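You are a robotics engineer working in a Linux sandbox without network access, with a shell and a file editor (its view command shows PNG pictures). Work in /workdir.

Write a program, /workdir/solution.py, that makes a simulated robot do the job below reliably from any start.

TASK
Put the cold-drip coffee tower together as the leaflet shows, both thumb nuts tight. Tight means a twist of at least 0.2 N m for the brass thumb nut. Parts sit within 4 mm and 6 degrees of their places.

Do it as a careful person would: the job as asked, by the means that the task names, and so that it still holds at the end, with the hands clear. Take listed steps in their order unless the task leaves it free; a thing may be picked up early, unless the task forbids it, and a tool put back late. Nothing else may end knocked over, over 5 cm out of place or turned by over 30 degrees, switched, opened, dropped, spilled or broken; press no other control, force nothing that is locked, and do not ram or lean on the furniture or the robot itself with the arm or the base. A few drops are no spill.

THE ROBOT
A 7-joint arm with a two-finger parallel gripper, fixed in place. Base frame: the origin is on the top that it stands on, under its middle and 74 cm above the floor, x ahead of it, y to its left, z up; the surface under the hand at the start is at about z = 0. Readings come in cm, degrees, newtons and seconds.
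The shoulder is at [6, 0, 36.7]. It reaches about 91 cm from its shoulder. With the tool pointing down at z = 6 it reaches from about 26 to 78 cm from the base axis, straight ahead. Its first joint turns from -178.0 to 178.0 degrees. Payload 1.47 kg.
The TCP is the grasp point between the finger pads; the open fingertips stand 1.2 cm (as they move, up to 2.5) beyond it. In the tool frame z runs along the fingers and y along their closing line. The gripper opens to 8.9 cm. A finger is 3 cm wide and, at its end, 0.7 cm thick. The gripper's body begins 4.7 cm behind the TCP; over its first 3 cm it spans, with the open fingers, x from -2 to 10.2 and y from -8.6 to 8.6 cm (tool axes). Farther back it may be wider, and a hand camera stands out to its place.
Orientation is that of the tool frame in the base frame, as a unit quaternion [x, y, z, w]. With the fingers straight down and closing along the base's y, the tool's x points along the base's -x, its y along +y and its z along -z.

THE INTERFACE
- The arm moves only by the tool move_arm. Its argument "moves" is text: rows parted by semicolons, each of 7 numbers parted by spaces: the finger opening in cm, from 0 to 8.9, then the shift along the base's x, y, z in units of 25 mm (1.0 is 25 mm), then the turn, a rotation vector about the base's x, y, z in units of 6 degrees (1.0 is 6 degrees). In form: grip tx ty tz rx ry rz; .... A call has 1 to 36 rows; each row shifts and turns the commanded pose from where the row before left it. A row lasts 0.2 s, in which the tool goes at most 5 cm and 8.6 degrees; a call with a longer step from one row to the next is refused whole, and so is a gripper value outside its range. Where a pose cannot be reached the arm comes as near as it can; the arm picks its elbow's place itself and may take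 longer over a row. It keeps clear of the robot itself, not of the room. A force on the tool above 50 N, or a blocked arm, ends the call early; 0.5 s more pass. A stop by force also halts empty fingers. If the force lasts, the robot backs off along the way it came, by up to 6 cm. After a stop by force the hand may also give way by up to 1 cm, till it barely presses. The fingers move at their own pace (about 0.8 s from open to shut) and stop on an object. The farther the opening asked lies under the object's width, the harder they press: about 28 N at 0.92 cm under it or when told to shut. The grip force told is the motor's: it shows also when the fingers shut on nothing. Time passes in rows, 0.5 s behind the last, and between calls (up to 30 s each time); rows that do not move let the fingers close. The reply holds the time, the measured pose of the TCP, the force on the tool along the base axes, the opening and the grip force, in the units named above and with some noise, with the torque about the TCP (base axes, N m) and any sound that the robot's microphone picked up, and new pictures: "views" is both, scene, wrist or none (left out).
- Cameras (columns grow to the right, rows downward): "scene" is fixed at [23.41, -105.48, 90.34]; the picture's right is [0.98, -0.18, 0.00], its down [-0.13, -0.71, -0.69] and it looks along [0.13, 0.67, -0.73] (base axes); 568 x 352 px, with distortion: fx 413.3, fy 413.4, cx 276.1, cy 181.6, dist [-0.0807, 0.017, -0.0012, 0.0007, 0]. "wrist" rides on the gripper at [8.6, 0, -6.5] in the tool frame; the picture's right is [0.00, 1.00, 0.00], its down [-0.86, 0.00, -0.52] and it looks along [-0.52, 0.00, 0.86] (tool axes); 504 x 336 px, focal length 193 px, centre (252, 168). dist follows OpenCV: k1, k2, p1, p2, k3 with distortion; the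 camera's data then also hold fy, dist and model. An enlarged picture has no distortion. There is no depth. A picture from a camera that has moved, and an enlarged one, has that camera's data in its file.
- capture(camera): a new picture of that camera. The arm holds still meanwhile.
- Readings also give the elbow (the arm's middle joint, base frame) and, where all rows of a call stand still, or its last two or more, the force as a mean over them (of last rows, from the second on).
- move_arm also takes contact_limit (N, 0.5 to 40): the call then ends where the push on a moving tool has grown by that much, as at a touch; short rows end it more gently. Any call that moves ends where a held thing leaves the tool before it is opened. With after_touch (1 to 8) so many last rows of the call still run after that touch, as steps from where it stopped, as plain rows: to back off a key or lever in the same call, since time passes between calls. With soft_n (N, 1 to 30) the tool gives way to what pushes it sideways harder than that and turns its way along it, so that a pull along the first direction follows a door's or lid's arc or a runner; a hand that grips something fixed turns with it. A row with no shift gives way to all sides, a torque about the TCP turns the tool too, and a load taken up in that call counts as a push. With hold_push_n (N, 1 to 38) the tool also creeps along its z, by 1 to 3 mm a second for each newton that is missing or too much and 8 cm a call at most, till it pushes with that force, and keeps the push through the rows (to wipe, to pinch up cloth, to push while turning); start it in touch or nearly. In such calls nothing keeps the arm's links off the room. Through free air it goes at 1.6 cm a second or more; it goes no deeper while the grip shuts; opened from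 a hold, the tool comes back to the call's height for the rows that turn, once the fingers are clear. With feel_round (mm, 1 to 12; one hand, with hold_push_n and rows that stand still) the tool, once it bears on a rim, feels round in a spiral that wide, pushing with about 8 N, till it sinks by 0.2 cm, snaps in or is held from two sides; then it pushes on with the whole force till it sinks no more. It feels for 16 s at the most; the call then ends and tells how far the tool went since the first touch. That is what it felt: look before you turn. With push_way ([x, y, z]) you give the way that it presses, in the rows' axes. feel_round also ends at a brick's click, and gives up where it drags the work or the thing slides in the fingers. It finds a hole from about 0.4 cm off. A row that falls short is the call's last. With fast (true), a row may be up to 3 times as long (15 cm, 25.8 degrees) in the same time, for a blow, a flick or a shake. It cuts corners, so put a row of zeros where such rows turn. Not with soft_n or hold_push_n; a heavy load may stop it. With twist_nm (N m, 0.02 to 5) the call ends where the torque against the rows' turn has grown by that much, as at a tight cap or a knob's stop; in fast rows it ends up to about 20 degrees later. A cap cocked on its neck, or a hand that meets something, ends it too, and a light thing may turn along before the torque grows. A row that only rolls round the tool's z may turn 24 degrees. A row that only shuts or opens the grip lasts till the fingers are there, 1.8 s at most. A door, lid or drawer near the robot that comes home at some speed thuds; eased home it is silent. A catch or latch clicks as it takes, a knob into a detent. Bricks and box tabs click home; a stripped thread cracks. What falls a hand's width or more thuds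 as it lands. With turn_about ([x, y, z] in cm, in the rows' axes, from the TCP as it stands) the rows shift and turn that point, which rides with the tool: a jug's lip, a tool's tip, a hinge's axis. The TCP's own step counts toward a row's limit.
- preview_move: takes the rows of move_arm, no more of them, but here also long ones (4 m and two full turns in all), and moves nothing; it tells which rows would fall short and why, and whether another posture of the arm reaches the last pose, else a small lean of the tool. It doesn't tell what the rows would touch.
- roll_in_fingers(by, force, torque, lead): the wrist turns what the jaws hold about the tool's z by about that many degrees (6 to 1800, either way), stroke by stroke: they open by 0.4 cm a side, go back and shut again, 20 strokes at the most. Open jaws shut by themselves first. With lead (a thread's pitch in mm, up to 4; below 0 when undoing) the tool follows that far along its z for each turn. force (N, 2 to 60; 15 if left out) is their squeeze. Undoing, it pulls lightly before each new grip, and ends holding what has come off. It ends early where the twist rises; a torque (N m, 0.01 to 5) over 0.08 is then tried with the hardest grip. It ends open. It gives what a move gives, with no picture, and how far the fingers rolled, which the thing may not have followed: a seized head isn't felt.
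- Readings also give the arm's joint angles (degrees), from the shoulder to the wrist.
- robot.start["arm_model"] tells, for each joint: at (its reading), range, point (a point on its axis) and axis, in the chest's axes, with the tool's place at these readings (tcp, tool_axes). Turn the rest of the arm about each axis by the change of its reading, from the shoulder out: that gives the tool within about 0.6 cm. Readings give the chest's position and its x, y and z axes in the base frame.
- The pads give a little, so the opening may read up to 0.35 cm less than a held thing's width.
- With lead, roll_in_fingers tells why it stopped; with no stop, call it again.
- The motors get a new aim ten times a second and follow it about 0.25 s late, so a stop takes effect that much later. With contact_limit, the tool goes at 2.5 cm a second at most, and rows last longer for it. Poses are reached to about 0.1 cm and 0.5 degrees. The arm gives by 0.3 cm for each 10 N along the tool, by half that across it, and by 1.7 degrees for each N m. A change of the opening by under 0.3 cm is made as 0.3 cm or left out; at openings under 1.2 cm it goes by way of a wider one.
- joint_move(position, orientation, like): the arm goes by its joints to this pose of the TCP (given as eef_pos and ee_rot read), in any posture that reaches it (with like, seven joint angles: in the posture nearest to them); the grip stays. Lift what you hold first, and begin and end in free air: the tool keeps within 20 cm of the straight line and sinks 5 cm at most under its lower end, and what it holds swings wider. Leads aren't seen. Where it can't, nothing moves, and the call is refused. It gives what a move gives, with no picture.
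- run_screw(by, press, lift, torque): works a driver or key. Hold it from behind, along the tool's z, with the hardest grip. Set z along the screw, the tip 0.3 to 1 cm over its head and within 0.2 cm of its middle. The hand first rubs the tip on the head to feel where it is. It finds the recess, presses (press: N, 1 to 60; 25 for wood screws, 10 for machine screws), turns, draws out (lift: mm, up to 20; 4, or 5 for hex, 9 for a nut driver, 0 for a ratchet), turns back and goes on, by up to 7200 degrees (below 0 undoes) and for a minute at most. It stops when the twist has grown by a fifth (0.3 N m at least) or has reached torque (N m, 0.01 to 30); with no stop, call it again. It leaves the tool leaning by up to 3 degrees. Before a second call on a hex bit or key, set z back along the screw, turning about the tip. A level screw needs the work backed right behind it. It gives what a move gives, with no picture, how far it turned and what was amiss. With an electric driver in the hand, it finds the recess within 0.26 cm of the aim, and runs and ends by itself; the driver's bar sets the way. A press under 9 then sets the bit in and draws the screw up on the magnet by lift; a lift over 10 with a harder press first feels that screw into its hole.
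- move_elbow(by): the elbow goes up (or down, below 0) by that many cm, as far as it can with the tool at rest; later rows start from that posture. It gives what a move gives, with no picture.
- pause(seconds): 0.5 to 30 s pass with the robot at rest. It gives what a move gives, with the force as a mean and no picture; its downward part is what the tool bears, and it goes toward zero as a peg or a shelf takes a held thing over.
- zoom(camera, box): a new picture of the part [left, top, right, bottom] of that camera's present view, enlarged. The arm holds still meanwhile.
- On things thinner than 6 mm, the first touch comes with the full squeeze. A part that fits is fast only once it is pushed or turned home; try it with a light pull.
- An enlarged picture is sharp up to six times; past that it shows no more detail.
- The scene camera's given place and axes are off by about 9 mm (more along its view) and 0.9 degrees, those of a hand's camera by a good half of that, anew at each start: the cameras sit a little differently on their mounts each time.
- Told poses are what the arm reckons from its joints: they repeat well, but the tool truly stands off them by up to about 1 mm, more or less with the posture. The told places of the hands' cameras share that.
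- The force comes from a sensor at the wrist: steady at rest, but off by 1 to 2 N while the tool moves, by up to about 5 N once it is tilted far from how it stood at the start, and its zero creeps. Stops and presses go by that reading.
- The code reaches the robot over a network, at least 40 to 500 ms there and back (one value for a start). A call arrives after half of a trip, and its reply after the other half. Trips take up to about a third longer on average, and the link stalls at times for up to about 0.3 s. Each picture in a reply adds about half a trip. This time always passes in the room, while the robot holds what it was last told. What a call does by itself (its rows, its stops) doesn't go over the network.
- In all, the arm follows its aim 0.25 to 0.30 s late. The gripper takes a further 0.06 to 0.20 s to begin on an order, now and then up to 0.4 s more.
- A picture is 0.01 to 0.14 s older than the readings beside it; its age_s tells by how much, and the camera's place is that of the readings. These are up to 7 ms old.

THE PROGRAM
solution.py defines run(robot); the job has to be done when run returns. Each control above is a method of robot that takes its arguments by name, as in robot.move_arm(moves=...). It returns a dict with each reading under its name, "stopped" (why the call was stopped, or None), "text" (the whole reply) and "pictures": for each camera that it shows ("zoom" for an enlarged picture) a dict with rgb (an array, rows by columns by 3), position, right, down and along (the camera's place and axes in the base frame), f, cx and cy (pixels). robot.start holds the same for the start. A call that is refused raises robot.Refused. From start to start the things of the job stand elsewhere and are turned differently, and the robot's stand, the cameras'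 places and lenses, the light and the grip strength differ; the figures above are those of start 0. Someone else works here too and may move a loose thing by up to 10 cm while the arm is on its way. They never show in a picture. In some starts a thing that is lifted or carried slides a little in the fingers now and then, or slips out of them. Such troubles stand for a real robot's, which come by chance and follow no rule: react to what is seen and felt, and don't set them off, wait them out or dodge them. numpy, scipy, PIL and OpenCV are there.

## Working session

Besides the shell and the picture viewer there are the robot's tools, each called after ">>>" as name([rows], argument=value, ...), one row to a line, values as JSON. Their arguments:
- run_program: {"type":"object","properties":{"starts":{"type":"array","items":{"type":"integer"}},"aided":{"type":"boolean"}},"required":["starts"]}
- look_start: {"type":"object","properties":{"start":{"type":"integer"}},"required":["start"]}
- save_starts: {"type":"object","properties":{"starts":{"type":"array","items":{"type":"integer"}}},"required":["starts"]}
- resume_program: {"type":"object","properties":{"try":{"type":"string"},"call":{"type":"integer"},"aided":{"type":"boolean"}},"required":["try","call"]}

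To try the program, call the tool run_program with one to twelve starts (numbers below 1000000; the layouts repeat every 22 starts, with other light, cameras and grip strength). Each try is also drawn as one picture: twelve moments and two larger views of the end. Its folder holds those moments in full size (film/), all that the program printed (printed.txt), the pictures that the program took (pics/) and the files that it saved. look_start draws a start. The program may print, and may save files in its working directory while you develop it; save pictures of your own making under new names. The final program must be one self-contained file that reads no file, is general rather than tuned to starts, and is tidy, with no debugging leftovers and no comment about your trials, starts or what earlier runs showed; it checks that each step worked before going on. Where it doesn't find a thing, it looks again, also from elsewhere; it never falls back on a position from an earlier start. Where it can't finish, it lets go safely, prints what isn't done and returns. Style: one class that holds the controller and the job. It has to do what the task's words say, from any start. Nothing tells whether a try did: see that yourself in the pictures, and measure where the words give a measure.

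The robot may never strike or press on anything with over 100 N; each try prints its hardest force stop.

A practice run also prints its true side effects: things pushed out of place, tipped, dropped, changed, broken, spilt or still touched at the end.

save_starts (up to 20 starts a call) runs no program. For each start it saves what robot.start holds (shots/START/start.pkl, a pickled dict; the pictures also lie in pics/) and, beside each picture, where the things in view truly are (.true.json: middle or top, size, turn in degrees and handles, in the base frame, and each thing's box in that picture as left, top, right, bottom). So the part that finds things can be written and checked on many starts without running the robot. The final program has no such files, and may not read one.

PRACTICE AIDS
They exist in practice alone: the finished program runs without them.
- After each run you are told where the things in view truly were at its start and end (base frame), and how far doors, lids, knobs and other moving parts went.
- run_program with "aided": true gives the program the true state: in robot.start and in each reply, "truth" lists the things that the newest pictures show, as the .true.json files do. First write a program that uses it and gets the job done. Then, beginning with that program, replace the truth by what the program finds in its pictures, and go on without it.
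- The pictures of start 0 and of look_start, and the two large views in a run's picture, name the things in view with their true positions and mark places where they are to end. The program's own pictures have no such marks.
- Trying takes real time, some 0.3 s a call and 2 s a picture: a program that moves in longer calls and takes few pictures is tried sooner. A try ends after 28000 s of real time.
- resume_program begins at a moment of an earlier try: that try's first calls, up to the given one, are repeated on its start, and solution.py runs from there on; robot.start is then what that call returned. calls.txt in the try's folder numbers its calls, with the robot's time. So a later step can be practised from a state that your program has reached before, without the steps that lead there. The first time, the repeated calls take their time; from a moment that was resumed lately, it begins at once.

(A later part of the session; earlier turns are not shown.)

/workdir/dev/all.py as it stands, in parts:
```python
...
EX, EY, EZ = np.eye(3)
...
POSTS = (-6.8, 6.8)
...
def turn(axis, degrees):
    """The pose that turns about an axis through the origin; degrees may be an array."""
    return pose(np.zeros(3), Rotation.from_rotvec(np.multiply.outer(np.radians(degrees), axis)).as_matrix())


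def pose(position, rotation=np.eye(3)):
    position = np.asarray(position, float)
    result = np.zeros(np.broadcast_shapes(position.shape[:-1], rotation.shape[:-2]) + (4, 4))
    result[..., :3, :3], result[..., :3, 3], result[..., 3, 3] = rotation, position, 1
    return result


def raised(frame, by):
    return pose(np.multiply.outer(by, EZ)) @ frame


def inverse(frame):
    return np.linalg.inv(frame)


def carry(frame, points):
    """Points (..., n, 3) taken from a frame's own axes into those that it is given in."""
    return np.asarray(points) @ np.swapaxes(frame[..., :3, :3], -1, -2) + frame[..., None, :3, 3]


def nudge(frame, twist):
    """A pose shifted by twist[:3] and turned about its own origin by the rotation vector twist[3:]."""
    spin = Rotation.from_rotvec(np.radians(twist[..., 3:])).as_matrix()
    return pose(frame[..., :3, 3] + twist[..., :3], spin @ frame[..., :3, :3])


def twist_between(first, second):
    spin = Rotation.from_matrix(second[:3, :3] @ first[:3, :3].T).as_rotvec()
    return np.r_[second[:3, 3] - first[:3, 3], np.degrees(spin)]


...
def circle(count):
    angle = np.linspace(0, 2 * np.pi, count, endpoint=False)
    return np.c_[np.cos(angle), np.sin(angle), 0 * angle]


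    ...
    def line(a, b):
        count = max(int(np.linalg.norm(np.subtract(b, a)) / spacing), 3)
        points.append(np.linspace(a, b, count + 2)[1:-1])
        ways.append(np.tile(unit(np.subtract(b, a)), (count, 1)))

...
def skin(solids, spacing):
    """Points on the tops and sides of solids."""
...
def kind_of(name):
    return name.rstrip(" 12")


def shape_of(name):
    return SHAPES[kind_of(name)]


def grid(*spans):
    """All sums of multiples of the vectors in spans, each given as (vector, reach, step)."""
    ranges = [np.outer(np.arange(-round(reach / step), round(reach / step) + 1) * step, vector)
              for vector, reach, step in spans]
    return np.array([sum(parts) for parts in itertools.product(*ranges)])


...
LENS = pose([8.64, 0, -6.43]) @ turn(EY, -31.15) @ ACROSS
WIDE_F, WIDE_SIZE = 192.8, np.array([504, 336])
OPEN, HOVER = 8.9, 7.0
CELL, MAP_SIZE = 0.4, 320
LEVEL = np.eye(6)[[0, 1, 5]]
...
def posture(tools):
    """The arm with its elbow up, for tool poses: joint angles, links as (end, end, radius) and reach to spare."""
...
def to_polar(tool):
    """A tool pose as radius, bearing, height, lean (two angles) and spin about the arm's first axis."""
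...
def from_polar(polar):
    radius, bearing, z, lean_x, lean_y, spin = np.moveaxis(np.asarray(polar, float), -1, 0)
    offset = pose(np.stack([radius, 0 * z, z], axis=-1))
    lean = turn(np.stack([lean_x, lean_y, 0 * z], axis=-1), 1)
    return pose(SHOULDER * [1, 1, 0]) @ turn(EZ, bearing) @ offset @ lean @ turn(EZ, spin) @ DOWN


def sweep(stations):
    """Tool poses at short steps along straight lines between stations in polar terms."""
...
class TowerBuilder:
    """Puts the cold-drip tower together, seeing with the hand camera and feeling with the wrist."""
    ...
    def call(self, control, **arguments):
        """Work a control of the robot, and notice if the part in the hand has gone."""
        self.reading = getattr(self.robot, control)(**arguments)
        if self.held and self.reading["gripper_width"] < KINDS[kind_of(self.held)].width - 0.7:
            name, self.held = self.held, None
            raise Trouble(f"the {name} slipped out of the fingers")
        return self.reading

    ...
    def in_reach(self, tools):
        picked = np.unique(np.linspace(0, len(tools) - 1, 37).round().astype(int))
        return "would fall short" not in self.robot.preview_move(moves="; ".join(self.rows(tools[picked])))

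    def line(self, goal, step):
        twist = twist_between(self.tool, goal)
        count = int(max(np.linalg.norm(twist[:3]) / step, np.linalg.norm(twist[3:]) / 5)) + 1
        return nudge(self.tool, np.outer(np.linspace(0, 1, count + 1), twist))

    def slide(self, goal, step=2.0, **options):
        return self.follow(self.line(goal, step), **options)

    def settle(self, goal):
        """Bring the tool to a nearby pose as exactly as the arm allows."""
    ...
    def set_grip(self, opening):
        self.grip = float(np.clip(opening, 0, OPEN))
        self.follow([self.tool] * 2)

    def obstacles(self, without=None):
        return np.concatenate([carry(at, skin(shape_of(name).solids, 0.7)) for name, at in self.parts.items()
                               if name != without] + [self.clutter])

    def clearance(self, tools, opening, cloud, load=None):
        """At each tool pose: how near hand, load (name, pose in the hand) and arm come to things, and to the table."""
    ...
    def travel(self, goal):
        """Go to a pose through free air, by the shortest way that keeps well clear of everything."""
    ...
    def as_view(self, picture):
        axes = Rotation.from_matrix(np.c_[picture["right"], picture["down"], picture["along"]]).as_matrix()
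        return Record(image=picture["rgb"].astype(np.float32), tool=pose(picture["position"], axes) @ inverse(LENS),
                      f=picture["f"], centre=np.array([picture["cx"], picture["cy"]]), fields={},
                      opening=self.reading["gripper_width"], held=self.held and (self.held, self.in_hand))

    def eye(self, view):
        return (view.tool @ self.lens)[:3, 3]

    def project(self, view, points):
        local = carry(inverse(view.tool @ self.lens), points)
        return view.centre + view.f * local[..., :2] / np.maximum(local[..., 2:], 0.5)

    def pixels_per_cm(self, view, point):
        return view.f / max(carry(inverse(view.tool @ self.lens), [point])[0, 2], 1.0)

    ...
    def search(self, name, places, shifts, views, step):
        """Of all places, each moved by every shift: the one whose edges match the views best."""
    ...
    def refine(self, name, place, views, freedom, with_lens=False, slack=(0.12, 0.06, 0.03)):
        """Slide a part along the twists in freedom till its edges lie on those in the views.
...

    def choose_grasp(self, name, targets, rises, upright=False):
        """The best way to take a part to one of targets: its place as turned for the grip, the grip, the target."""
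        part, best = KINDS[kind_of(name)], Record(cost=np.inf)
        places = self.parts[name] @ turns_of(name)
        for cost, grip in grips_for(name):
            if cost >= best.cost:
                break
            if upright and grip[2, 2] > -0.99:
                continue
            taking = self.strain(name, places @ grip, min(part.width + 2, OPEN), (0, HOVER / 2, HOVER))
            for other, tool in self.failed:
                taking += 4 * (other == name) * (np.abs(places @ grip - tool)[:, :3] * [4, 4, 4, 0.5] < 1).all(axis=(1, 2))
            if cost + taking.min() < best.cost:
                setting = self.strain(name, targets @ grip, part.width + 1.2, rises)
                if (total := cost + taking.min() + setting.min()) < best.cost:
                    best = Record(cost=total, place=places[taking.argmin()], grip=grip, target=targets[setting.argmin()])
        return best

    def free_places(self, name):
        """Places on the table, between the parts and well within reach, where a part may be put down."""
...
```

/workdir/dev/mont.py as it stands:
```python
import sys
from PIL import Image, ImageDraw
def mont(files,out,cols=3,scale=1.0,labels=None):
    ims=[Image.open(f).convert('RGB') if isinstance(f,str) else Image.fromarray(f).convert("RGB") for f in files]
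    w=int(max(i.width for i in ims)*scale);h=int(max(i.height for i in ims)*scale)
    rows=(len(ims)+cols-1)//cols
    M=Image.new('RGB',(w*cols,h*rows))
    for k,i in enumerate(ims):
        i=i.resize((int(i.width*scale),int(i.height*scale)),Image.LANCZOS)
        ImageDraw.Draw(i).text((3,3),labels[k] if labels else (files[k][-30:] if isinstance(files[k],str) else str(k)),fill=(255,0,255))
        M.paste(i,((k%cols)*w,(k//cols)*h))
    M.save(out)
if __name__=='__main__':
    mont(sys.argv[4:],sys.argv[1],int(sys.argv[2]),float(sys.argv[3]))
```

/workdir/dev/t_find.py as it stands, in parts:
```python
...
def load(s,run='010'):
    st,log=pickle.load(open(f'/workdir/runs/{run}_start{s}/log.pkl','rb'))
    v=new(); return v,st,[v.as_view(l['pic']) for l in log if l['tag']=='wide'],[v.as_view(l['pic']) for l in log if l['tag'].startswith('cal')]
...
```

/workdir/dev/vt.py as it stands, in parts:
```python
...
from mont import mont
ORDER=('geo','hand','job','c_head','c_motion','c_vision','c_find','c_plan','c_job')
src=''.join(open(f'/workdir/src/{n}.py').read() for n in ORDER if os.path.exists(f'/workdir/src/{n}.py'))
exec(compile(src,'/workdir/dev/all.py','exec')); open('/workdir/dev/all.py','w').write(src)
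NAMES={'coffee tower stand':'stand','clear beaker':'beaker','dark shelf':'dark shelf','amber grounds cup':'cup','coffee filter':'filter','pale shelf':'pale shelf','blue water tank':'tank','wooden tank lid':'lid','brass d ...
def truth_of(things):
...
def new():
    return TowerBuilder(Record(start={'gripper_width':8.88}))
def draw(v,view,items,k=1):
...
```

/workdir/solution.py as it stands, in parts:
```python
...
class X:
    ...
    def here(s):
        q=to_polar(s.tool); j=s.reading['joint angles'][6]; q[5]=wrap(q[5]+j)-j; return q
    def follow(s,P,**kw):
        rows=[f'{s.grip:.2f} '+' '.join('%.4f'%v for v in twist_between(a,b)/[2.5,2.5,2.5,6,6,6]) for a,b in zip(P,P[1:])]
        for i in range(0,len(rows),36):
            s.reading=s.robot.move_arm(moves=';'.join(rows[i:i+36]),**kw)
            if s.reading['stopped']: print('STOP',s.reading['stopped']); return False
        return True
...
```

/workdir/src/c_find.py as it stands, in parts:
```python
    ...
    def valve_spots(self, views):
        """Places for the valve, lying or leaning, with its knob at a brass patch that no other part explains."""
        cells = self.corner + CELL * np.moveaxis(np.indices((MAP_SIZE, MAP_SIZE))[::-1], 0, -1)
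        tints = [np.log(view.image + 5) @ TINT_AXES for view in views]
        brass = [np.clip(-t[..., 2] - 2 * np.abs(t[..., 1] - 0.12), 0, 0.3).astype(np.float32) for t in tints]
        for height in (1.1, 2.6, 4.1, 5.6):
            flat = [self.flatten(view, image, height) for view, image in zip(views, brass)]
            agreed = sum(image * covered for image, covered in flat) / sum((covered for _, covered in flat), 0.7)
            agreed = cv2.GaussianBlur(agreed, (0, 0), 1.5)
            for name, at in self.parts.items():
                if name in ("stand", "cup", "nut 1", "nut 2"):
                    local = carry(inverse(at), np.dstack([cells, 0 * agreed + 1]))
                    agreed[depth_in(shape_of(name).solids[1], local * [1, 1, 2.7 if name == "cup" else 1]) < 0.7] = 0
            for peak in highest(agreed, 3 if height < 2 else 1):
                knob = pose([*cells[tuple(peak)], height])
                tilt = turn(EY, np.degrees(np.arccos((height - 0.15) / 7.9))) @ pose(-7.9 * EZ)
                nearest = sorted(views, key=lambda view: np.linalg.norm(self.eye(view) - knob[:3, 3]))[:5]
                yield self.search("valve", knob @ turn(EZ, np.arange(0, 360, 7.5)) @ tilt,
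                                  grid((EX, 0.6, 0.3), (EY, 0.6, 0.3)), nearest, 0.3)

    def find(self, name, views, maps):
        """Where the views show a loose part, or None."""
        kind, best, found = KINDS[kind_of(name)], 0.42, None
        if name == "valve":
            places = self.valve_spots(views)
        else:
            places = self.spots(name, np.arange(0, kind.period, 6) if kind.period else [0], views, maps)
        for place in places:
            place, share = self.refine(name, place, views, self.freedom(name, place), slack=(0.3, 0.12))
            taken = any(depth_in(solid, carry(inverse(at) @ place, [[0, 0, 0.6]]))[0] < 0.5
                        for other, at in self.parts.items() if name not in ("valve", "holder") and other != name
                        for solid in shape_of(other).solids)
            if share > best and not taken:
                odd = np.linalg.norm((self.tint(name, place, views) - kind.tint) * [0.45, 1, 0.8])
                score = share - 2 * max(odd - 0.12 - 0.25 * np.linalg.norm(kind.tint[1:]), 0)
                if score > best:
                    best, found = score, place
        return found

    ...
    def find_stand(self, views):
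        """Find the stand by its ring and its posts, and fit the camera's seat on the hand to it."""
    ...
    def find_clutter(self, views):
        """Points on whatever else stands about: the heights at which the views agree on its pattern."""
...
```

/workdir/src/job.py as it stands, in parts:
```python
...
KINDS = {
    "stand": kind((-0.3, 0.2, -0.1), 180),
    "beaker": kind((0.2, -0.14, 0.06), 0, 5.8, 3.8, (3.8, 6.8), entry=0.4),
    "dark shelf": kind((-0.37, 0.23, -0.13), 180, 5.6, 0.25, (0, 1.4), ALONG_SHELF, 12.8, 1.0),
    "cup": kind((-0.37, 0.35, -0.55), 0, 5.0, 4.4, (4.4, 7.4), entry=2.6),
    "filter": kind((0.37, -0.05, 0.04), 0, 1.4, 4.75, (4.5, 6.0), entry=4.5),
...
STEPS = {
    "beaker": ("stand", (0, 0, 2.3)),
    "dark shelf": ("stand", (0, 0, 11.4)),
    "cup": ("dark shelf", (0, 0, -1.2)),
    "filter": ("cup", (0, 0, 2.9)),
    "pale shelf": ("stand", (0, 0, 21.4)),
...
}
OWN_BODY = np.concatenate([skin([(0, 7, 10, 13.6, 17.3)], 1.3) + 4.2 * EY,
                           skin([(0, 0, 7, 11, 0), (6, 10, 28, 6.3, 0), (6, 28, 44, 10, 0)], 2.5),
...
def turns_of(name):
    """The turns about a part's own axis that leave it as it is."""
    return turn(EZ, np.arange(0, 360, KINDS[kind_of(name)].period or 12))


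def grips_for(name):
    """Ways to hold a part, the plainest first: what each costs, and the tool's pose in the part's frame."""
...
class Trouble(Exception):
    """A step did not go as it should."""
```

View /workdir/v/a.png

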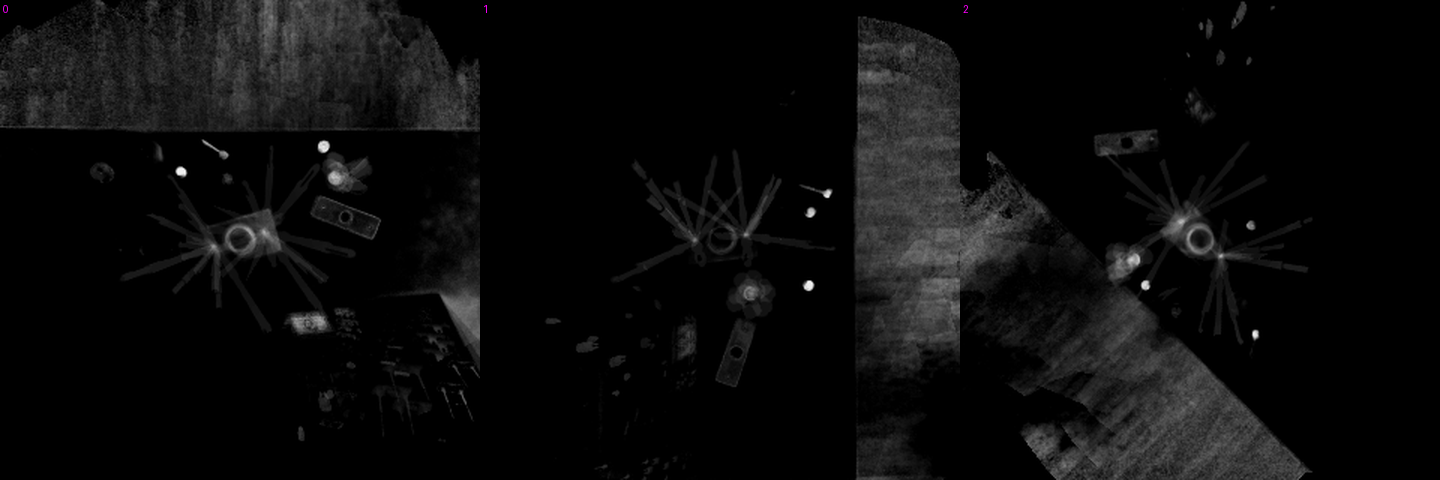

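```bash
cd /workdir && python3 - <<'E'
f=open('src/c_find.py').read()
f=f.replace("agreed = cv2.GaussianBlur(agreed, (0, 0), 1.5)","agreed = cv2.GaussianBlur(agreed, (0, 0), 1.5) - cv2.GaussianBlur(agreed, (0, 0), 5)")
f=f.replace("3 if height < 2 else 1","5 if height < 2 else 2").replace("KINDS[kind_of(name)], 0.42, None","KINDS[kind_of(name)], 0.49, None")
f=f.replace("kind, best, found = KINDS","part, best, found = KINDS").replace("kind.period","part.period").replace("kind.tint","part.tint")
open('src/c_find.py','w').write(f)
E
cat > src/c_look.py <<'E'

    # ---- looking

    def look(self):
        return self.as_view(self.call("capture", camera="wrist")["pictures"]["wrist"])

    def close_up(self, points, margin=0.8):
        """An enlarged picture of what lies round the points."""
        wide = Record(tool=self.tool, f=WIDE_F, centre=WIDE_SIZE / 2)
        pixels = self.project(wide, points).clip(0, WIDE_SIZE)
        span = np.ptp(pixels, axis=0) + 2 * margin * self.pixels_per_cm(wide, np.mean(points, axis=0))
        size = np.clip(np.ceil((span / [3, 2]).max()), 28, 168) * np.array([3, 2])
        corner = np.clip((pixels.min(axis=0) + pixels.max(axis=0) - size) / 2, 0, WIDE_SIZE - size)
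        box = [int(value) for value in (*corner, *(corner + size))]
        return self.as_view(self.call("zoom", camera="wrist", box=box)["pictures"]["zoom"])

    def view_of(self, name, place, margin=0.8):
        return self.close_up(carry(place, skin(shape_of(name).solids, 1.5)), margin)

    def look_from(self, stations):
        """A wide picture from each station (in polar terms) that the arm can get to."""
        views = []
        for station in stations:
            try:
                self.travel(from_polar(station))
            except Trouble:
                continue
            self.call("pause", seconds=0.5)
            views.append(self.look())
        return views

    def survey(self):
        """Find the stand, the loose parts and what else is in the way."""
        scene = self.robot.start["pictures"]["scene"]
        gaze = scene["position"] - scene["along"] * scene["position"][2] / scene["along"][2]
        bearing, side = to_polar(pose(gaze))[1], np.sign(np.cross(gaze, scene["position"])[2])
        self.corner = gaze[:2] - CELL * MAP_SIZE / 2
        self.leave_start(bearing + 10 * side)
        rounds = ([(radius, bearing + side * aside, 38, 0, -lean, spin) for radius, aside, lean, spin in stations]
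                  for stations in SURVEY_ROUNDS)
        views = []
        for stations in rounds:
            views += self.look_from(stations)
            if "stand" not in self.parts:
                if (stand := self.find_stand(views)) is None:
                    continue
                self.parts["stand"], self.corner = stand, stand[:2, 3] - CELL * MAP_SIZE / 2
                views += self.calibrate(views)
            maps = {}
            for name in sorted(set(STEPS) - set(self.parts) | {"holder"}, key=lambda name: (name == "valve", name)):
                if (place := self.find(name, views, maps)) is not None:
                    self.parts[name] = place
            if set(STEPS) < set(self.parts):
                break
        if "stand" not in self.parts:
            raise Trouble("the stand was not found")
        self.yard = ConvexHull(self.obstacles()[:, :2]).equations
        self.clutter = self.find_clutter(views)

    def leave_start(self, bearing):
        """Rise, swing over the work, and bring the elbow up over the arm."""
        start = self.here()
        over = np.array([42, bearing, 40, 0, 0, start[5]])
        self.follow(sweep([start, np.r_[start[:2], max(start[2], 40), start[3:]], over, over * [1, 1, 1, 1, 1, 0]]))
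        self.raise_elbow()

    def raise_elbow(self):
        tool = self.tool
        try:
            self.call("joint_move", position=tool[:3, 3].tolist(), like=posture(tool).joints.tolist(),
                      orientation=Rotation.from_matrix(tool[:3, :3]).as_quat().tolist())
        except self.robot.Refused:
            self.call("move_elbow", by=30)

    def calibrate(self, earlier):
        """Look at the stand from three sides, and fit its place and the camera's seat to all views."""
        radius, bearing = to_polar(self.parts["stand"])[:2]
        wide, close = [], []
        for spin in (0, -120, 120):
            wide += self.look_from([(radius, bearing, 31, 0, 0, spin)])
            close.append(self.view_of("stand", self.parts["stand"]))
        self.parts["stand"], _ = self.refine("stand", self.parts["stand"], earlier + wide + close, LEVEL, True,
                                             (0.3, 0.15, 0.08, 0.04, 0.03))
        return wide

    def inspect(self, name):
        """Measure a loose part from close by. False if it is not where it was."""
        place = self.parts[name]
        self.call("pause", seconds=0.5)
        view = self.view_of(name, place, 2.0)
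        turns = [0] if name != "valve" and not KINDS[kind_of(name)].period else (0, -3, 3)
        place = self.search(name, nudge(place, np.outer(turns, LEVEL[2])), grid((EX, 1, 0.1), (EY, 1, 0.1)), [view], 0.15)
        place, share = self.refine(name, place, [view], self.freedom(name, place))
        if share > 0.45:
            self.parts[name] = place
        return share > 0.45

    def relocate(self, name, near):
        """Find a part that has gone from a place, looking from more and more sides."""
        self.parts.pop(name, None)
        radius, bearing = to_polar(near)[:2]
        views = []
        for spread in (7, 16, 28):
            stations = [(np.clip(radius + out * spread - 2, 34, 76), bearing + np.degrees(aside * spread / max(radius, 30)),
                         36, 0, -np.clip(radius - 20, 0, 35), 0) for out, aside in ((-1, 0), (0, 1), (1, 0), (0, -1))]
            views += self.look_from(stations)
            if (place := self.find(name, views, {})) is not None:
                self.parts[name] = place
                return
        raise Trouble(f"the {name} was not found")

    def measure_held(self):
        """Measure how the part sits in the hand."""
        view = self.view_of(self.held, self.tool @ self.in_hand)
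        axes = view.tool[:3, :3].T
        place = view.tool @ self.in_hand
        pivot = (view.tool @ pose(2 * EZ))[:3, 3]
        freedom = np.r_[np.c_[axes, np.zeros((3, 3))], [np.r_[np.radians(np.cross(axes[1], place[:3, 3] - pivot)), axes[1]]]]
        fitted, share = self.refine(self.held, place, [view], freedom, slack=(0.25, 0.12, 0.06, 0.03))
        if share > 0.4:
            self.in_hand = inverse(view.tool) @ fitted
        return share

    def measure_base(self, name, around):
        """Measure a part of the tower from where the hand is."""
        view = self.close_up(around)
        place, share = self.refine(name, self.parts[name], [view], self.freedom(name, self.parts[name]))
        if share > 0.4:
            self.parts[name] = place
        return share
E
cat > src/c_job.py <<'E'

    # ---- the job

    def seats(self, name):
        """The poses, all alike, that a part is to have in the tower."""
        base, offset = STEPS[name]
        return self.parts[base] @ pose(offset) @ turns_of(name)

    def take(self, name, plan):
        """Pick a part up as planned. False if it has moved meanwhile, so that a new plan is needed."""
        part, before = KINDS[kind_of(name)], self.parts[name]
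        self.set_grip(part.width + 2)
        self.travel(raised(plan.place @ plan.grip, HOVER))
        if not self.inspect(name):
            self.relocate(name, before)
            return False
        moved = twist_between(before, self.parts[name])
        if np.linalg.norm(moved[:3]) > 0.7 or np.linalg.norm(moved[3:]) > 5:
            return False
        tool = self.parts[name] @ inverse(before) @ plan.place @ plan.grip
        self.failed.append((name, tool))
        if not self.in_reach(self.line(tool, 1.0)):
            return False
        self.slide(raised(tool, HOVER - 0.5))
        if not self.slide(tool, 0.5, contact_limit=6):
            self.slide(raised(self.tool, HOVER))
            raise Trouble(f"the hand met something on its way down to the {name}")
        self.settle(tool)
        self.set_grip(part.width - 1.2)
        if abs(self.reading["gripper_width"] - part.width + 0.1) > 0.45:
            self.set_grip(part.width + 2)
            self.slide(raised(self.tool, HOVER))
            raise Trouble(f"the fingers did not close on the {name}")
        self.failed.pop()
        self.held, self.in_hand = name, inverse(self.tool) @ tool @ inverse(plan.grip)
        del self.parts[name]
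        self.measure_held()
        path = raised(self.tool, np.arange(0, HOVER + 0.1, 1))
        gap = self.clearance(path, part.width, self.obstacles(), (name, self.in_hand))[0]
        blocked = np.flatnonzero(gap < min(gap[0] - 0.3, 0.5))
        self.follow(path[:max(blocked[0] - 1, 3)] if len(blocked) else path)
        return True

    def let_go(self, place):
        """Open the fingers and draw the hand up off the part, which stays at place."""
        name, self.held = self.held, None
        self.parts[name] = place
        self.set_grip(KINDS[kind_of(name)].width + 1.2)
        self.slide(raised(self.tool, HOVER))

    def put_down(self, place):
        """Set the held part on the table."""
        self.travel(raised(place, HOVER) @ inverse(self.in_hand))
        self.call("pause", seconds=0.5)
        self.measure_held()
        self.slide(raised(place, 1.2) @ inverse(self.in_hand), 1.0)
        self.slide(raised(place, -0.1) @ inverse(self.in_hand), 0.2, contact_limit=4)
        self.let_go(place)

    def fetch(self, name):
        """Pick a part up in a way that suits its seat, first moving it to where that can be done if need be."""
        part = KINDS[kind_of(name)]
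        rises = np.unique([part.drop, *np.arange(part.drop, part.entry, 3), part.entry + 3])
        for _ in range(8):
            plan = self.choose_grasp(name, self.seats(name), rises, upright=kind_of(name) == "nut")
            direct = plan.cost < 12
            if not direct:
                detour = self.choose_grasp(name, self.free_places(name), (0, HOVER))
                direct = plan.cost <= detour.cost + 4
                plan = plan if direct else detour
            if not np.isfinite(plan.cost):
                raise Trouble(f"there is no way to take the {name}")
            if self.take(name, plan):
                if direct:
                    return plan.target
                self.put_down(plan.target)
        raise Trouble(f"the {name} could not be picked up")

    def insert(self, name, target):
        """Lower the held part into its seat."""
        part, (base, _) = KINDS[kind_of(name)], STEPS[name]
        seat = inverse(self.parts[base]) @ target
        self.travel(raised(target, part.entry + 3) @ inverse(self.in_hand))
        for attempt in range(4):
            for _ in range(2):
                self.settle(raised(self.parts[base] @ seat, part.entry + 0.8) @ inverse(self.in_hand))
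                self.measure_held()
                mouth = carry(raised(self.parts[base] @ seat, part.entry), skin(shape_of(name).solids, 1.5) * [1, 1, 0])
                self.measure_base(base, np.r_[mouth, mouth + 4 * circle(len(mouth))])
            target = self.parts[base] @ seat
            self.settle(raised(target, part.entry + 0.8) @ inverse(self.in_hand))
            if kind_of(name) == "nut":
                self.slide(raised(target, part.entry - 0.3) @ inverse(self.in_hand), 0.1, contact_limit=3)
                return
            self.slide(raised(target, part.drop - 0.1) @ inverse(self.in_hand), 0.3, contact_limit=5)
            short = (self.tool @ self.in_hand)[2, 3] - target[2, 3] - part.drop
            if short < min(0.3, part.entry / 2):
                self.let_go(target)
                return
            self.slide(raised(self.tool, part.entry + 0.8 - short - part.drop))
        raise Trouble(f"the {name} does not go into its seat")

    def tighten(self, name, target):
        self.held = None
        self.parts[name] = target
        for _ in range(6):
            reply = self.call("roll_in_fingers", by=1800, force=15, torque=0.28, lead=1.25)
            print(reply["text"])
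            if "twist" in reply["text"] or reply["stopped"]:
                break
        self.set_grip(KINDS["nut"].width + 1.2)
        self.slide(raised(self.tool, HOVER))

    def check(self, name):
        self.call("pause", seconds=0.5)
        view = self.view_of(name, self.parts[name])
        freedom = np.r_[self.freedom(name, self.parts[name]), np.eye(6)[2:3]]
        place, share = self.refine(name, self.parts[name], [view], freedom)
        return share, twist_between(self.parts[name], place)

    def fit(self, name):
        if name not in self.parts:
            self.relocate(name, self.parts["stand"])
        target = self.fetch(name)
        self.insert(name, target)
        if kind_of(name) == "nut":
            self.tighten(name, target)
        self.check(name)

    def build(self):
        if not self.parts:
            self.survey()
        for name in STEPS:
            if name not in self.done:
                self.fit(name)
                self.done.append(name)


def run(robot):
    TowerBuilder(robot).build()
E
cat >> src/job.py <<'E'
E
python3 - <<'E'
j=open('/workdir/src/job.py').read()
j=j.replace('''OWN_BODY =''','''# Where the hand looks from, round by round: radius, bearing from the work toward its open side, lean outward, spin.
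SURVEY_ROUNDS = (
    [(38, 72, 10, 0), (45, 58, 10, 0), (38, 44, 10, 0), (45, 30, 10, 0), (38, 16, 10, 0), (45, 3, 10, 0), (38, -11, 10, 0),
     (64, -12, 31, 0), (71, -4, 31, 0), (64, 4, 31, 0), (71, 12, 31, 0), (64, 22, 31, 0)],
    [(45, 95, 0, 0), (36, 80, 0, 0), (50, 60, 0, 60), (55, 35, 0, 60), (36, 20, 0, -60), (44, -18, 15, 0),
     (60, -5, 0, 90), (76, 5, 40, 0), (62, 15, 0, -90)],
)
OWN_BODY =''')
open('/workdir/src/job.py','w').write(j)
E
sed -i "s/'c_find','c_plan'/'c_find','c_look','c_plan'/" dev/vt.py
cat > dev/hook.py <<'E'
# development instrumentation, appended to the program by build.py
import pickle as _pk, time as _time, traceback as _tb, os as _os, json as _json
_NAMES={'coffee tower stand':'stand','clear beaker':'beaker','dark shelf':'dark shelf','amber grounds cup':'cup','coffee filter':'filter','pale shelf':'pale shelf','blue water tank':'tank','wooden tank lid':'lid','brass drip valve':'valve','brass thumb nut':'nut','wooden valve holder':'holder'}
class _Proxy:
    def __init__(s,robot,n=0): s._r=robot; s.n=n; s.start=robot.start; s.Refused=robot.Refused; s.log=open('log.txt','w'); s.truth=robot.start.get('truth'); s.t0=_time.time(); s.raw=open('raw.txt','w'); s.pic=None
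    def __getattr__(s,name):
        def f(**kw):
            s.n+=1
            try: r=getattr(s._r,name)(**kw)
            except s._r.Refused as e:
                s.say('REFUSED',name,e); raise
            if r.get('truth'): s.truth=r['truth']
            a={k:(v if k!='moves' else f'{v.count(";")+1} rows {v.split(";")[-1]}') for k,v in kw.items()}
            print(s.n,name,a,{k:r.get(k) for k in ('time','eef_pos','contact_force','moment','gripper_width','gripper_force','joint angles','stopped') if r.get(k) is not None},r['text'] if name in('roll_in_fingers',) or 'sound' in r['text'] or 'would fall short' in r else '',file=s.raw,flush=True)
            if r.get('stopped'): s.say('  stopped:',name,r['stopped'],r['contact_force'])
            if 'would fall short' in r: s.say('  short:',r['text'][:260].replace('\n',' '))
            return r
        return f
    def say(s,*a): print(f'[{s.n} {_time.time()-s.t0:.0f}s]',*a,file=s.log,flush=True)
def _f(a,d=2): return '['+' '.join(f'{v:.{d}f}' for v in np.ravel(a))+']'
def _wrap(name,after):
    orig=getattr(TowerBuilder,name,None)
    if orig is None: return
    def f(self,*a,**k):
        old=Record(parts=dict(self.parts),in_hand=self.in_hand,tool=self.tool,t=_time.time(),held=self.held)
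        r=orig(self,*a,**k); m=after(self,old,r,*a,**k)
        if m: self.robot.say(name,m)
        return r
    setattr(TowerBuilder,name,f)
def _state(s): return {k:v for k,v in s.__dict__.items() if k not in('robot','reading')}
def _ck(s,tag): _pk.dump((s.robot.n,_state(s)),open(f'ck_{s.robot.n}_{tag.replace(" ","")}.pkl','wb'))
_ref=TowerBuilder.refine
def _refine(s,name,place,views,freedom,*a,**k):
    r=_ref(s,name,place,views,freedom,*a,**k); s.robot.last=r
    if len(views)<=3 and views and views[-1].f>200:
        _os.makedirs('fit',exist_ok=True)
        vs=[Record(**{**v.__dict__,'image':cv2.imencode('.png',v.image.astype(np.uint8))[1],'fields':{}}) for v in views]
        _pk.dump(dict(name=name,start=place,place=r[0],share=r[1],views=vs,freedom=freedom,state=_state(s),truth=s.robot.truth),open(f'fit/{s.robot.n:04d}_{name.replace(" ","")}.pkl','wb'))
    return r
TowerBuilder.refine=_refine
_fc=TowerBuilder.find_clutter
def _clut(s,views):
    _pk.dump((s.robot.start.get('truth'),_state(s),[Record(**{**v.__dict__,'image':v.image.astype(np.uint8),'fields':{}}) for v in views]),open('survey.pkl','wb')); return _fc(s,views)
TowerBuilder.find_clutter=_clut
_wrap('survey',lambda s,o,r:(_ck(s,'survey'),f'lens {_f(twist_between(LENS,s.lens))} missing {set(STEPS)-set(s.parts)} clutter {len(s.clutter)}')[1])
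_wrap('choose_grasp',lambda s,o,r,n,*a,**k:f'{n} cost {r.cost:.1f} {_time.time()-o.t:.0f}s '+(f'pick {_f(to_polar(r.place@r.grip),0)} put {_f(to_polar(r.target@r.grip),0)} grip {_f(r.grip[:3,3],1)}' if np.isfinite(r.cost) else ''))
_wrap('inspect',lambda s,o,r,n:f'{n} {r} q{s.robot.last[1]:.2f} {_f(twist_between(o.parts[n],s.robot.last[0]))}')
_wrap('relocate',lambda s,o,r,n,*a:f'{n} {_f(s.parts[n][:3,3])}')
_wrap('measure_held',lambda s,o,r,*a,**k:f'q{s.robot.last[1]:.2f} {_f(twist_between(o.in_hand,s.in_hand))} w{s.reading["gripper_width"]}')
_wrap('measure_base',lambda s,o,r,n,*a,**k:f'{n} q{s.robot.last[1]:.2f} {_f(twist_between(o.parts[n],s.parts[n]))}')
_wrap('settle',lambda s,o,r,g,*a,**k:f'{_f(twist_between(g,s.tool))} j3 {s.reading["joint angles"][2]:.0f}' if _os.path.exists('/workdir/dev/verbose') else None)
_wrap('let_go',lambda s,o,r,p,*a,**k:f'{o.held} at {_f(twist_between(p,o.tool@o.in_hand))}')
_wrap('check',lambda s,o,r,n,*a,**k:f'{n} {r if not isinstance(r,tuple) else ""} q{s.robot.last[1]:.2f} {_f(twist_between(o.parts[n],s.robot.last[0]))}')
_wrap('fetch',lambda s,o,r,n:None)
_fit=TowerBuilder.fit
def _fit2(s,name):
    _ck(s,name); s.robot.say('=====',name,'t',s.reading['time']); return _fit(s,name)
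TowerBuilder.fit=_fit2
_ti=Trouble.__init__
def _tinit(e,*a): _ti(e,*a); _P and _P[0].say('TROUBLE',*a)
Trouble.__init__=_tinit; _P=[]
def run(robot):
    b=TowerBuilder(_Proxy(robot)); _P[:]=[b.robot]
    if robot.start.get('time',0)>0:
        b.robot.n,st=_pk.load(open(open('/workdir/dev/resume').read().strip(),'rb')); b.__dict__.update(st)
    try: b.build()
    except Exception: b.robot.say(_tb.format_exc()); _ck(b,'crash')
    b.robot.say('END',b.done,'t',b.reading['time'])
E
cat > dev/build.py <<'E'
import sys
ORDER=('geo','hand','job','c_head','c_motion','c_vision','c_find','c_look','c_plan','c_job')
src=''.join(open(f'/workdir/src/{n}.py').read() for n in ORDER)
if 'final' not in sys.argv: src+='\n\n'+open('/workdir/dev/hook.py').read()
compile(src,'solution.py','exec'); open('/workdir/solution.py','w').write(src); print(src.count('\n'),'lines')
E
cat > dev/t_plan.py <<'E'
import sys; sys.path.insert(0,'/workdir/dev')
from vt import *
_f=lambda a,d=0:'['+' '.join(f'{v:.{d}f}' for v in np.ravel(a))+']'
for s in map(int,sys.argv[1:]):
    v=new(); th=json.load(open(f'/workdir/shots/{s}/pics/000_scene.true.json'))['things']; v.parts=truth_of(th)
    v.parts['valve'][2,3]=0.15
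    v.yard=ConvexHull(v.obstacles()[:,:2]).equations
    for t in th:
        if t['name']=='leaflet': pass
    print('start',s); t0=time.time()
    for n in STEPS:
        if n not in v.parts: print('  no',n); v.parts[n]=v.seats(n)[0]; continue
        part=KINDS[kind_of(n)]; rises = np.unique([part.drop, *np.arange(part.drop, part.entry, 3), part.entry + 3])
        for k in range(2):
            r=v.choose_grasp(n,v.seats(n),rises,upright=kind_of(n)=='nut'); tag=''
            if r.cost>=12 and k==0:
                d=v.choose_grasp(n,v.free_places(n),(0,7))
                if r.cost>d.cost+4: tag=f'DETOUR({r.cost:.0f})'; r=d
            if r.cost>3 or k or tag: print(f'  {n} {tag} {r.cost:.1f}',f'pick {_f(to_polar(r.place@r.grip))} put {_f(to_polar(r.target@r.grip))} grip {_f(r.grip[:3,3],1)}' if np.isfinite(r.cost) else '')
            if not tag: break
            v.parts[n]=r.target
        v.parts[n]=v.seats(n)[0]
    print('  ',round(time.time()-t0),'s')
E
python3 dev/build.py; python3 dev/t_plan.py 1 16 3 12 0
```

```text
1174 lines
start 1
  beaker DETOUR(inf) 0.5 pick [74 25 6 -4 -9 -23] put [30 72 6 -2 -10 -12] grip [-0.1 0.0 6.2]
  beaker  1.0 pick [30 72 6 -0 0 -12] put [51 37 8 -0 -0 27] grip [0.0 0.0 5.9]
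  dark shelf  3.5 pick [74 13 3 -10 -17 -32] put [53 41 14 17 -10 59] grip [4.3 0.0 2.8]
  filter  4.7 pick [66 37 7 -0 0 -22] put [51 37 20 -0 -0 3] grip [0.0 0.0 7.2]
  nut 1  5.9 pick [42 21 3 -0 -0 90] put [48 30 26 -0 0 -2] grip [0.0 0.0 2.8]
  nut 2  3.9 pick [62 25 3 -0 0 -4] put [54 43 26 -0 0 -3] grip [0.0 0.0 2.8]
  valve  3.6 pick [38 82 3 -0 0 -17] put [49 37 32 5 -83 3] grip [-1.6 0.0 8.3]
   12 s
start 16
  beaker  inf 
  dark shelf  4.1 pick [75 20 3 -0 -20 -0] put [56 32 14 18 -9 63] grip [4.3 0.0 2.8]
  filter  4.7 pick [49 9 7 -0 -0 1] put [54 28 20 -0 0 -5] grip [0.0 0.0 7.2]
  nut 1  4.1 pick [54 49 3 0 0 -112] put [57 34 26 -0 -0 1] grip [0.0 0.0 2.8]
  nut 2  6.0 pick [70 36 3 0 0 -101] put [52 21 26 -0 -0 2] grip [0.0 0.0 2.8]
  valve  3.1 pick [38 32 3 -0 0 -69] put [52 28 32 -8 -83 -5] grip [-1.6 0.0 8.3]
   8 s
start 3
  dark shelf  7.8 pick [68 18 3 5 -40 7] put [47 35 14 -29 28 -134] grip [-6.8 0.0 2.9]
  cup  7.3 pick [83 26 7 -0 -50 -0] put [42 29 17 -27 -42 -32] grip [-0.4 0.0 7.1]
  filter  4.9 pick [71 31 7 -0 -10 -0] put [42 29 21 1 -10 4] grip [-0.2 0.0 7.5]
  nut 1  3.7 pick [57 23 3 -0 -0 1] put [39 21 26 -0 -0 0] grip [0.0 0.0 2.8]
  nut 2  3.7 pick [66 28 3 -0 -0 5] put [47 35 26 -0 0 -2] grip [0.0 0.0 2.8]
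  valve  3.4 pick [52 64 7 42 -5 -145] put [44 31 32 -48 40 50] grip [-1.9 -0.0 8.8]
   8 s
start 12
  dark shelf  3.7 pick [63 -84 3 -9 -18 -25] put [29 -72 14 20 -4 78] grip [4.3 0.0 2.8]
  filter  4.7 pick [57 -67 7 -0 0 -27] put [28 -81 20 -0 -0 15] grip [0.0 0.0 7.2]
  nut 1  3.7 pick [35 -36 3 -0 0 -37] put [29 -95 26 -0 -0 5] grip [0.0 0.0 2.8]
  nut 2  4.1 pick [49 -56 3 -0 0 -22] put [30 -68 26 -0 -0 2] grip [0.0 0.0 2.8]
  valve  4.7 pick [37 -26 3 -0 -0 6] put [29 -78 32 -83 9 -96] grip [-1.6 0.0 8.3]
   8 s
start 0
  dark shelf  3.5 pick [24 -20 3 9 -18 26] put [56 -42 14 1 -20 2] grip [4.3 0.0 2.8]
  filter  4.5 pick [52 -57 7 -0 0 -0] put [52 -42 20 -0 -0 2] grip [0.0 0.0 7.2]
  pale shelf  5.2 pick [70 -39 2 -0 -0 13] put [47 -43 24 -0 -0 3] grip [-4.5 0.0 2.4]
  nut 1  3.9 pick [53 -63 3 -0 -0 65] put [45 -43 26 -0 -0 3] grip [0.0 0.0 2.8]
  nut 2  5.7 pick [60 -31 3 -0 0 -78] put [58 -42 26 -0 -0 2] grip [0.0 0.0 2.8]
  valve  inf 
   9 s
```

```bash
cd /workdir && cat > dev/t_p2.py <<'E'
import sys; sys.path.insert(0,'/workdir/dev')
from vt import *
_f=lambda a,d=0:'['+' '.join(f'{v:.{d}f}' for v in np.ravel(a))+']'
for s,n in ((16,'beaker'),(0,'valve')):
    v=new(); th=json.load(open(f'/workdir/shots/{s}/pics/000_scene.true.json'))['things']; v.parts=truth_of(th)
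    v.parts['valve'][2,3]=0.15
    if n=='valve':
        for k in STEPS:
            if k!='valve': v.parts[k]=v.seats(k)[0]
    print(s,to_polar(v.parts[n])[:2],[to_polar(v.parts['stand']@pose([x,0,0]))[:2].round(1) for x in POSTS],v.parts[n][:3,2])
    for c,g in grips_for(n):
        T=v.parts[n]@turn(EZ,np.arange(0,360,6))@g; a=posture(T); gap,h=v.clearance(T,KINDS[n].width+2,v.obstacles(n)); h=v.clearance(T,KINDS[n].width,v.obstacles(n))[1]
        ok=(a.spare>-1)&(h>0)
        if ok.any(): print(round(c,1),[(_f(to_polar(t)[3:]),round(float(x),1),round(float(y),1)) for t,x,y in zip(T[ok],a.spare[ok],gap[ok])])
E
python3 dev/t_p2.py
```

```text
16 [84.35377881 25.71448703] [array([57. , 34.5]), array([51.7, 21.2])] [0. 0. 1.]
2.0 [('[-17 -36 -25]', -0.7, 2.5), ('[-13 -38 -19]', -0.2, 1.4), ('[-9 -39 -13]', 0.1, 0.6), ('[-5 -40 -7]', 0.3, 0.1), ('[-1 -40 -1]', 0.4, -0.3), ('[4 -40 5]', 0.3, -0.4), ('[8 -39 11]', 0.2, -0.6), ('[12 -38 17]', -0.1, -1.2), ('[16 -37 23]', -0.6, -1.0)]
2.5 [('[-26 -43 -31]', -0.3, 1.5), ('[-21 -45 -25]', 0.2, 1.6), ('[-16 -47 -19]', 0.4, 0.2), ('[-11 -49 -13]', 0.5, -1.2), ('[-6 -50 -7]', 1.2, -0.6), ('[-1 -50 -1]', 1.1, 0.2), ('[5 -50 5]', 0.7, -4.1), ('[10 -49 11]', 0.6, 1.0), ('[15 -48 17]', 0.4, -0.0), ('[20 -46 23]', 0.2, -1.3), ('[25 -44 29]', -0.1, -2.7), ('[29 -41 35]', -0.9, -1.8)]
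3.0 [('[-36 -48 -37]', -0.7, -1.4), ('[-31 -52 -31]', 0.3, 0.3), ('[-19 -57 -19]', 0.9, 0.3), ('[-13 -59 -13]', -0.8, -1.9), ('[-7 -60 -7]', -0.8, -2.7), ('[-1 -60 -1]', 1.0, -1.5), ('[6 -60 5]', -0.7, -1.8), ('[12 -59 11]', -0.4, -2.5), ('[24 -55 23]', 1.0, -3.8), ('[29 -52 29]', 0.5, -3.9), ('[35 -49 35]', -0.5, -3.2)]
0 [ 84.914072   -52.70566755] [array([ 44.7, -42.7]), array([ 58.3, -42.1])] [0.17235383 0.97746715 0.12186934]
0.0 [('[-31 -25 -52]', -0.7, -4.4), ('[-29 -28 -55]', 0.5, -4.6)]
0.2 [('[-39 -31 -52]', -0.2, -4.3), ('[-37 -34 -55]', 0.6, -4.3)]
0.2 [('[-20 -23 -54]', -0.1, -4.5)]
0.5 [('[-47 -37 -52]', -0.2, -3.3), ('[-46 -39 -56]', 0.4, -3.8)]
2.5 [('[-20 -23 126]', -0.1, -4.5)]
```

```bash
cd /workdir && python3 dev/t_plan.py 2 4 5 6 7 8 9 10 11 13 15 17 18 19 | grep -v -E "^  (filter|nut .|valve|dark shelf)  [34]\.|^   [0-9]+ s"
```

```text
start 2
  filter  6.1 pick [81 -75 8 -0 -30 -0] put [42 -64 21 -9 -29 -17] grip [-0.4 0.0 7.7]
  nut 1  6.8 pick [46 -46 3 -0 0 -3] put [48 -68 26 -0 0 -1] grip [0.0 0.0 2.8]
start 4
  beaker DETOUR(inf) 0.7 pick [74 -23 6 0 -10 2] put [57 -25 6 -1 -10 -5] grip [-0.1 0.0 6.2]
  beaker  1.0 pick [57 -25 6 -0 -0 7] put [43 -21 8 -0 -0 40] grip [0.0 0.0 5.9]
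start 5
  dark shelf  7.8 pick [78 -36 3 -17 -25 -34] put [47 -27 14 -7 -29 -13] grip [4.3 0.0 2.9]
  nut 1  7.4 pick [47 -13 3 -0 0 -3] put [36 -23 26 -0 0 -5] grip [0.0 0.0 2.8]
start 6
  nut 1  5.8 pick [47 -0 3 -0 0 -6] put [40 -16 26 -0 0 -5] grip [0.0 0.0 2.8]
  lid  3.9 pick [28 68 3 8 6 -49] put [34 -10 32 -0 10 1] grip [0.1 0.0 3.2]
start 7
  dark shelf  8.2 pick [72 -29 3 30 -26 49] put [40 -18 14 -21 -34 -31] grip [-6.8 0.0 2.9]
start 8
  cup  7.2 pick [81 21 7 1 -50 1] put [42 34 17 -24 -44 -29] grip [-0.4 0.0 7.1]
  nut 1  6.0 pick [60 40 3 -0 0 -16] put [39 25 26 -0 -0 4] grip [0.0 0.0 2.8]
  nut 2  8.6 pick [53 51 3 -0 0 -24] put [47 40 26 -0 -0 1] grip [0.0 0.0 2.8]
start 9
  beaker DETOUR(inf) 2.3 pick [83 19 6 -2 -40 -3] put [64 38 6 -16 -37 -23] grip [-0.3 0.0 6.5]
  beaker  0.9 pick [64 38 6 -0 0 -11] put [47 33 8 -0 -0 7] grip [0.0 0.0 5.9]
  cup  7.9 pick [76 29 7 16 -47 19] put [48 34 17 -46 20 -114] grip [-0.4 0.0 7.1]
  valve  5.3 pick [44 58 3 6 19 -17] put [45 34 32 -6 -63 -6] grip [-1.9 0.0 8.8]
start 10
  nut 1 DETOUR(inf) 1.2 pick [75 34 3 -3 -10 -15] put [65 37 3 1 -10 8] grip [-0.2 0.0 3.1]
start 11
  cup  7.4 pick [76 28 7 -16 -47 -19] put [43 18 17 -21 -45 -25] grip [-0.4 0.0 7.1]
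  lid  3.5 pick [28 82 3 -0 0 -20] put [43 18 32 -0 0 -1] grip [0.0 0.0 2.9]
start 13
  nut 1  5.5 pick [23 -8 3 -0 0 -58] put [43 -24 26 -0 0 -2] grip [0.0 0.0 2.8]
  valve  inf 
start 15
  dark shelf  8.4 pick [72 2 3 38 -14 70] put [34 3 14 12 -38 18] grip [-6.8 0.0 2.9]
  lid  3.7 pick [17 46 3 -0 0 -49] put [40 6 32 -0 -0 3] grip [0.0 0.0 2.9]
start 17
  beaker DETOUR(inf) 1.1 pick [77 -27 6 0 -20 1] put [60 -16 6 5 -19 16] grip [-0.2 0.0 6.3]
  beaker  0.9 pick [60 -16 6 -0 0 -8] put [42 -21 8 -0 0 -16] grip [0.0 0.0 5.9]
  nut 2  6.2 pick [44 2 3 -0 0 -10] put [39 -13 26 -0 0 -0] grip [0.0 0.0 2.8]
  valve  inf 
start 18
  pale shelf  3.4 pick [20 36 3 10 -2 79] put [33 -18 24 10 -1 84] grip [-4.6 0.0 2.7]
start 19
  filter  5.9 pick [80 27 8 3 -30 6] put [43 36 21 -9 -29 -17] grip [-0.4 0.0 7.7]
  valve  5.2 pick [37 59 3 27 -53 27] put [45 36 33 2 23 -5] grip [-1.6 -0.0 9.1]
```

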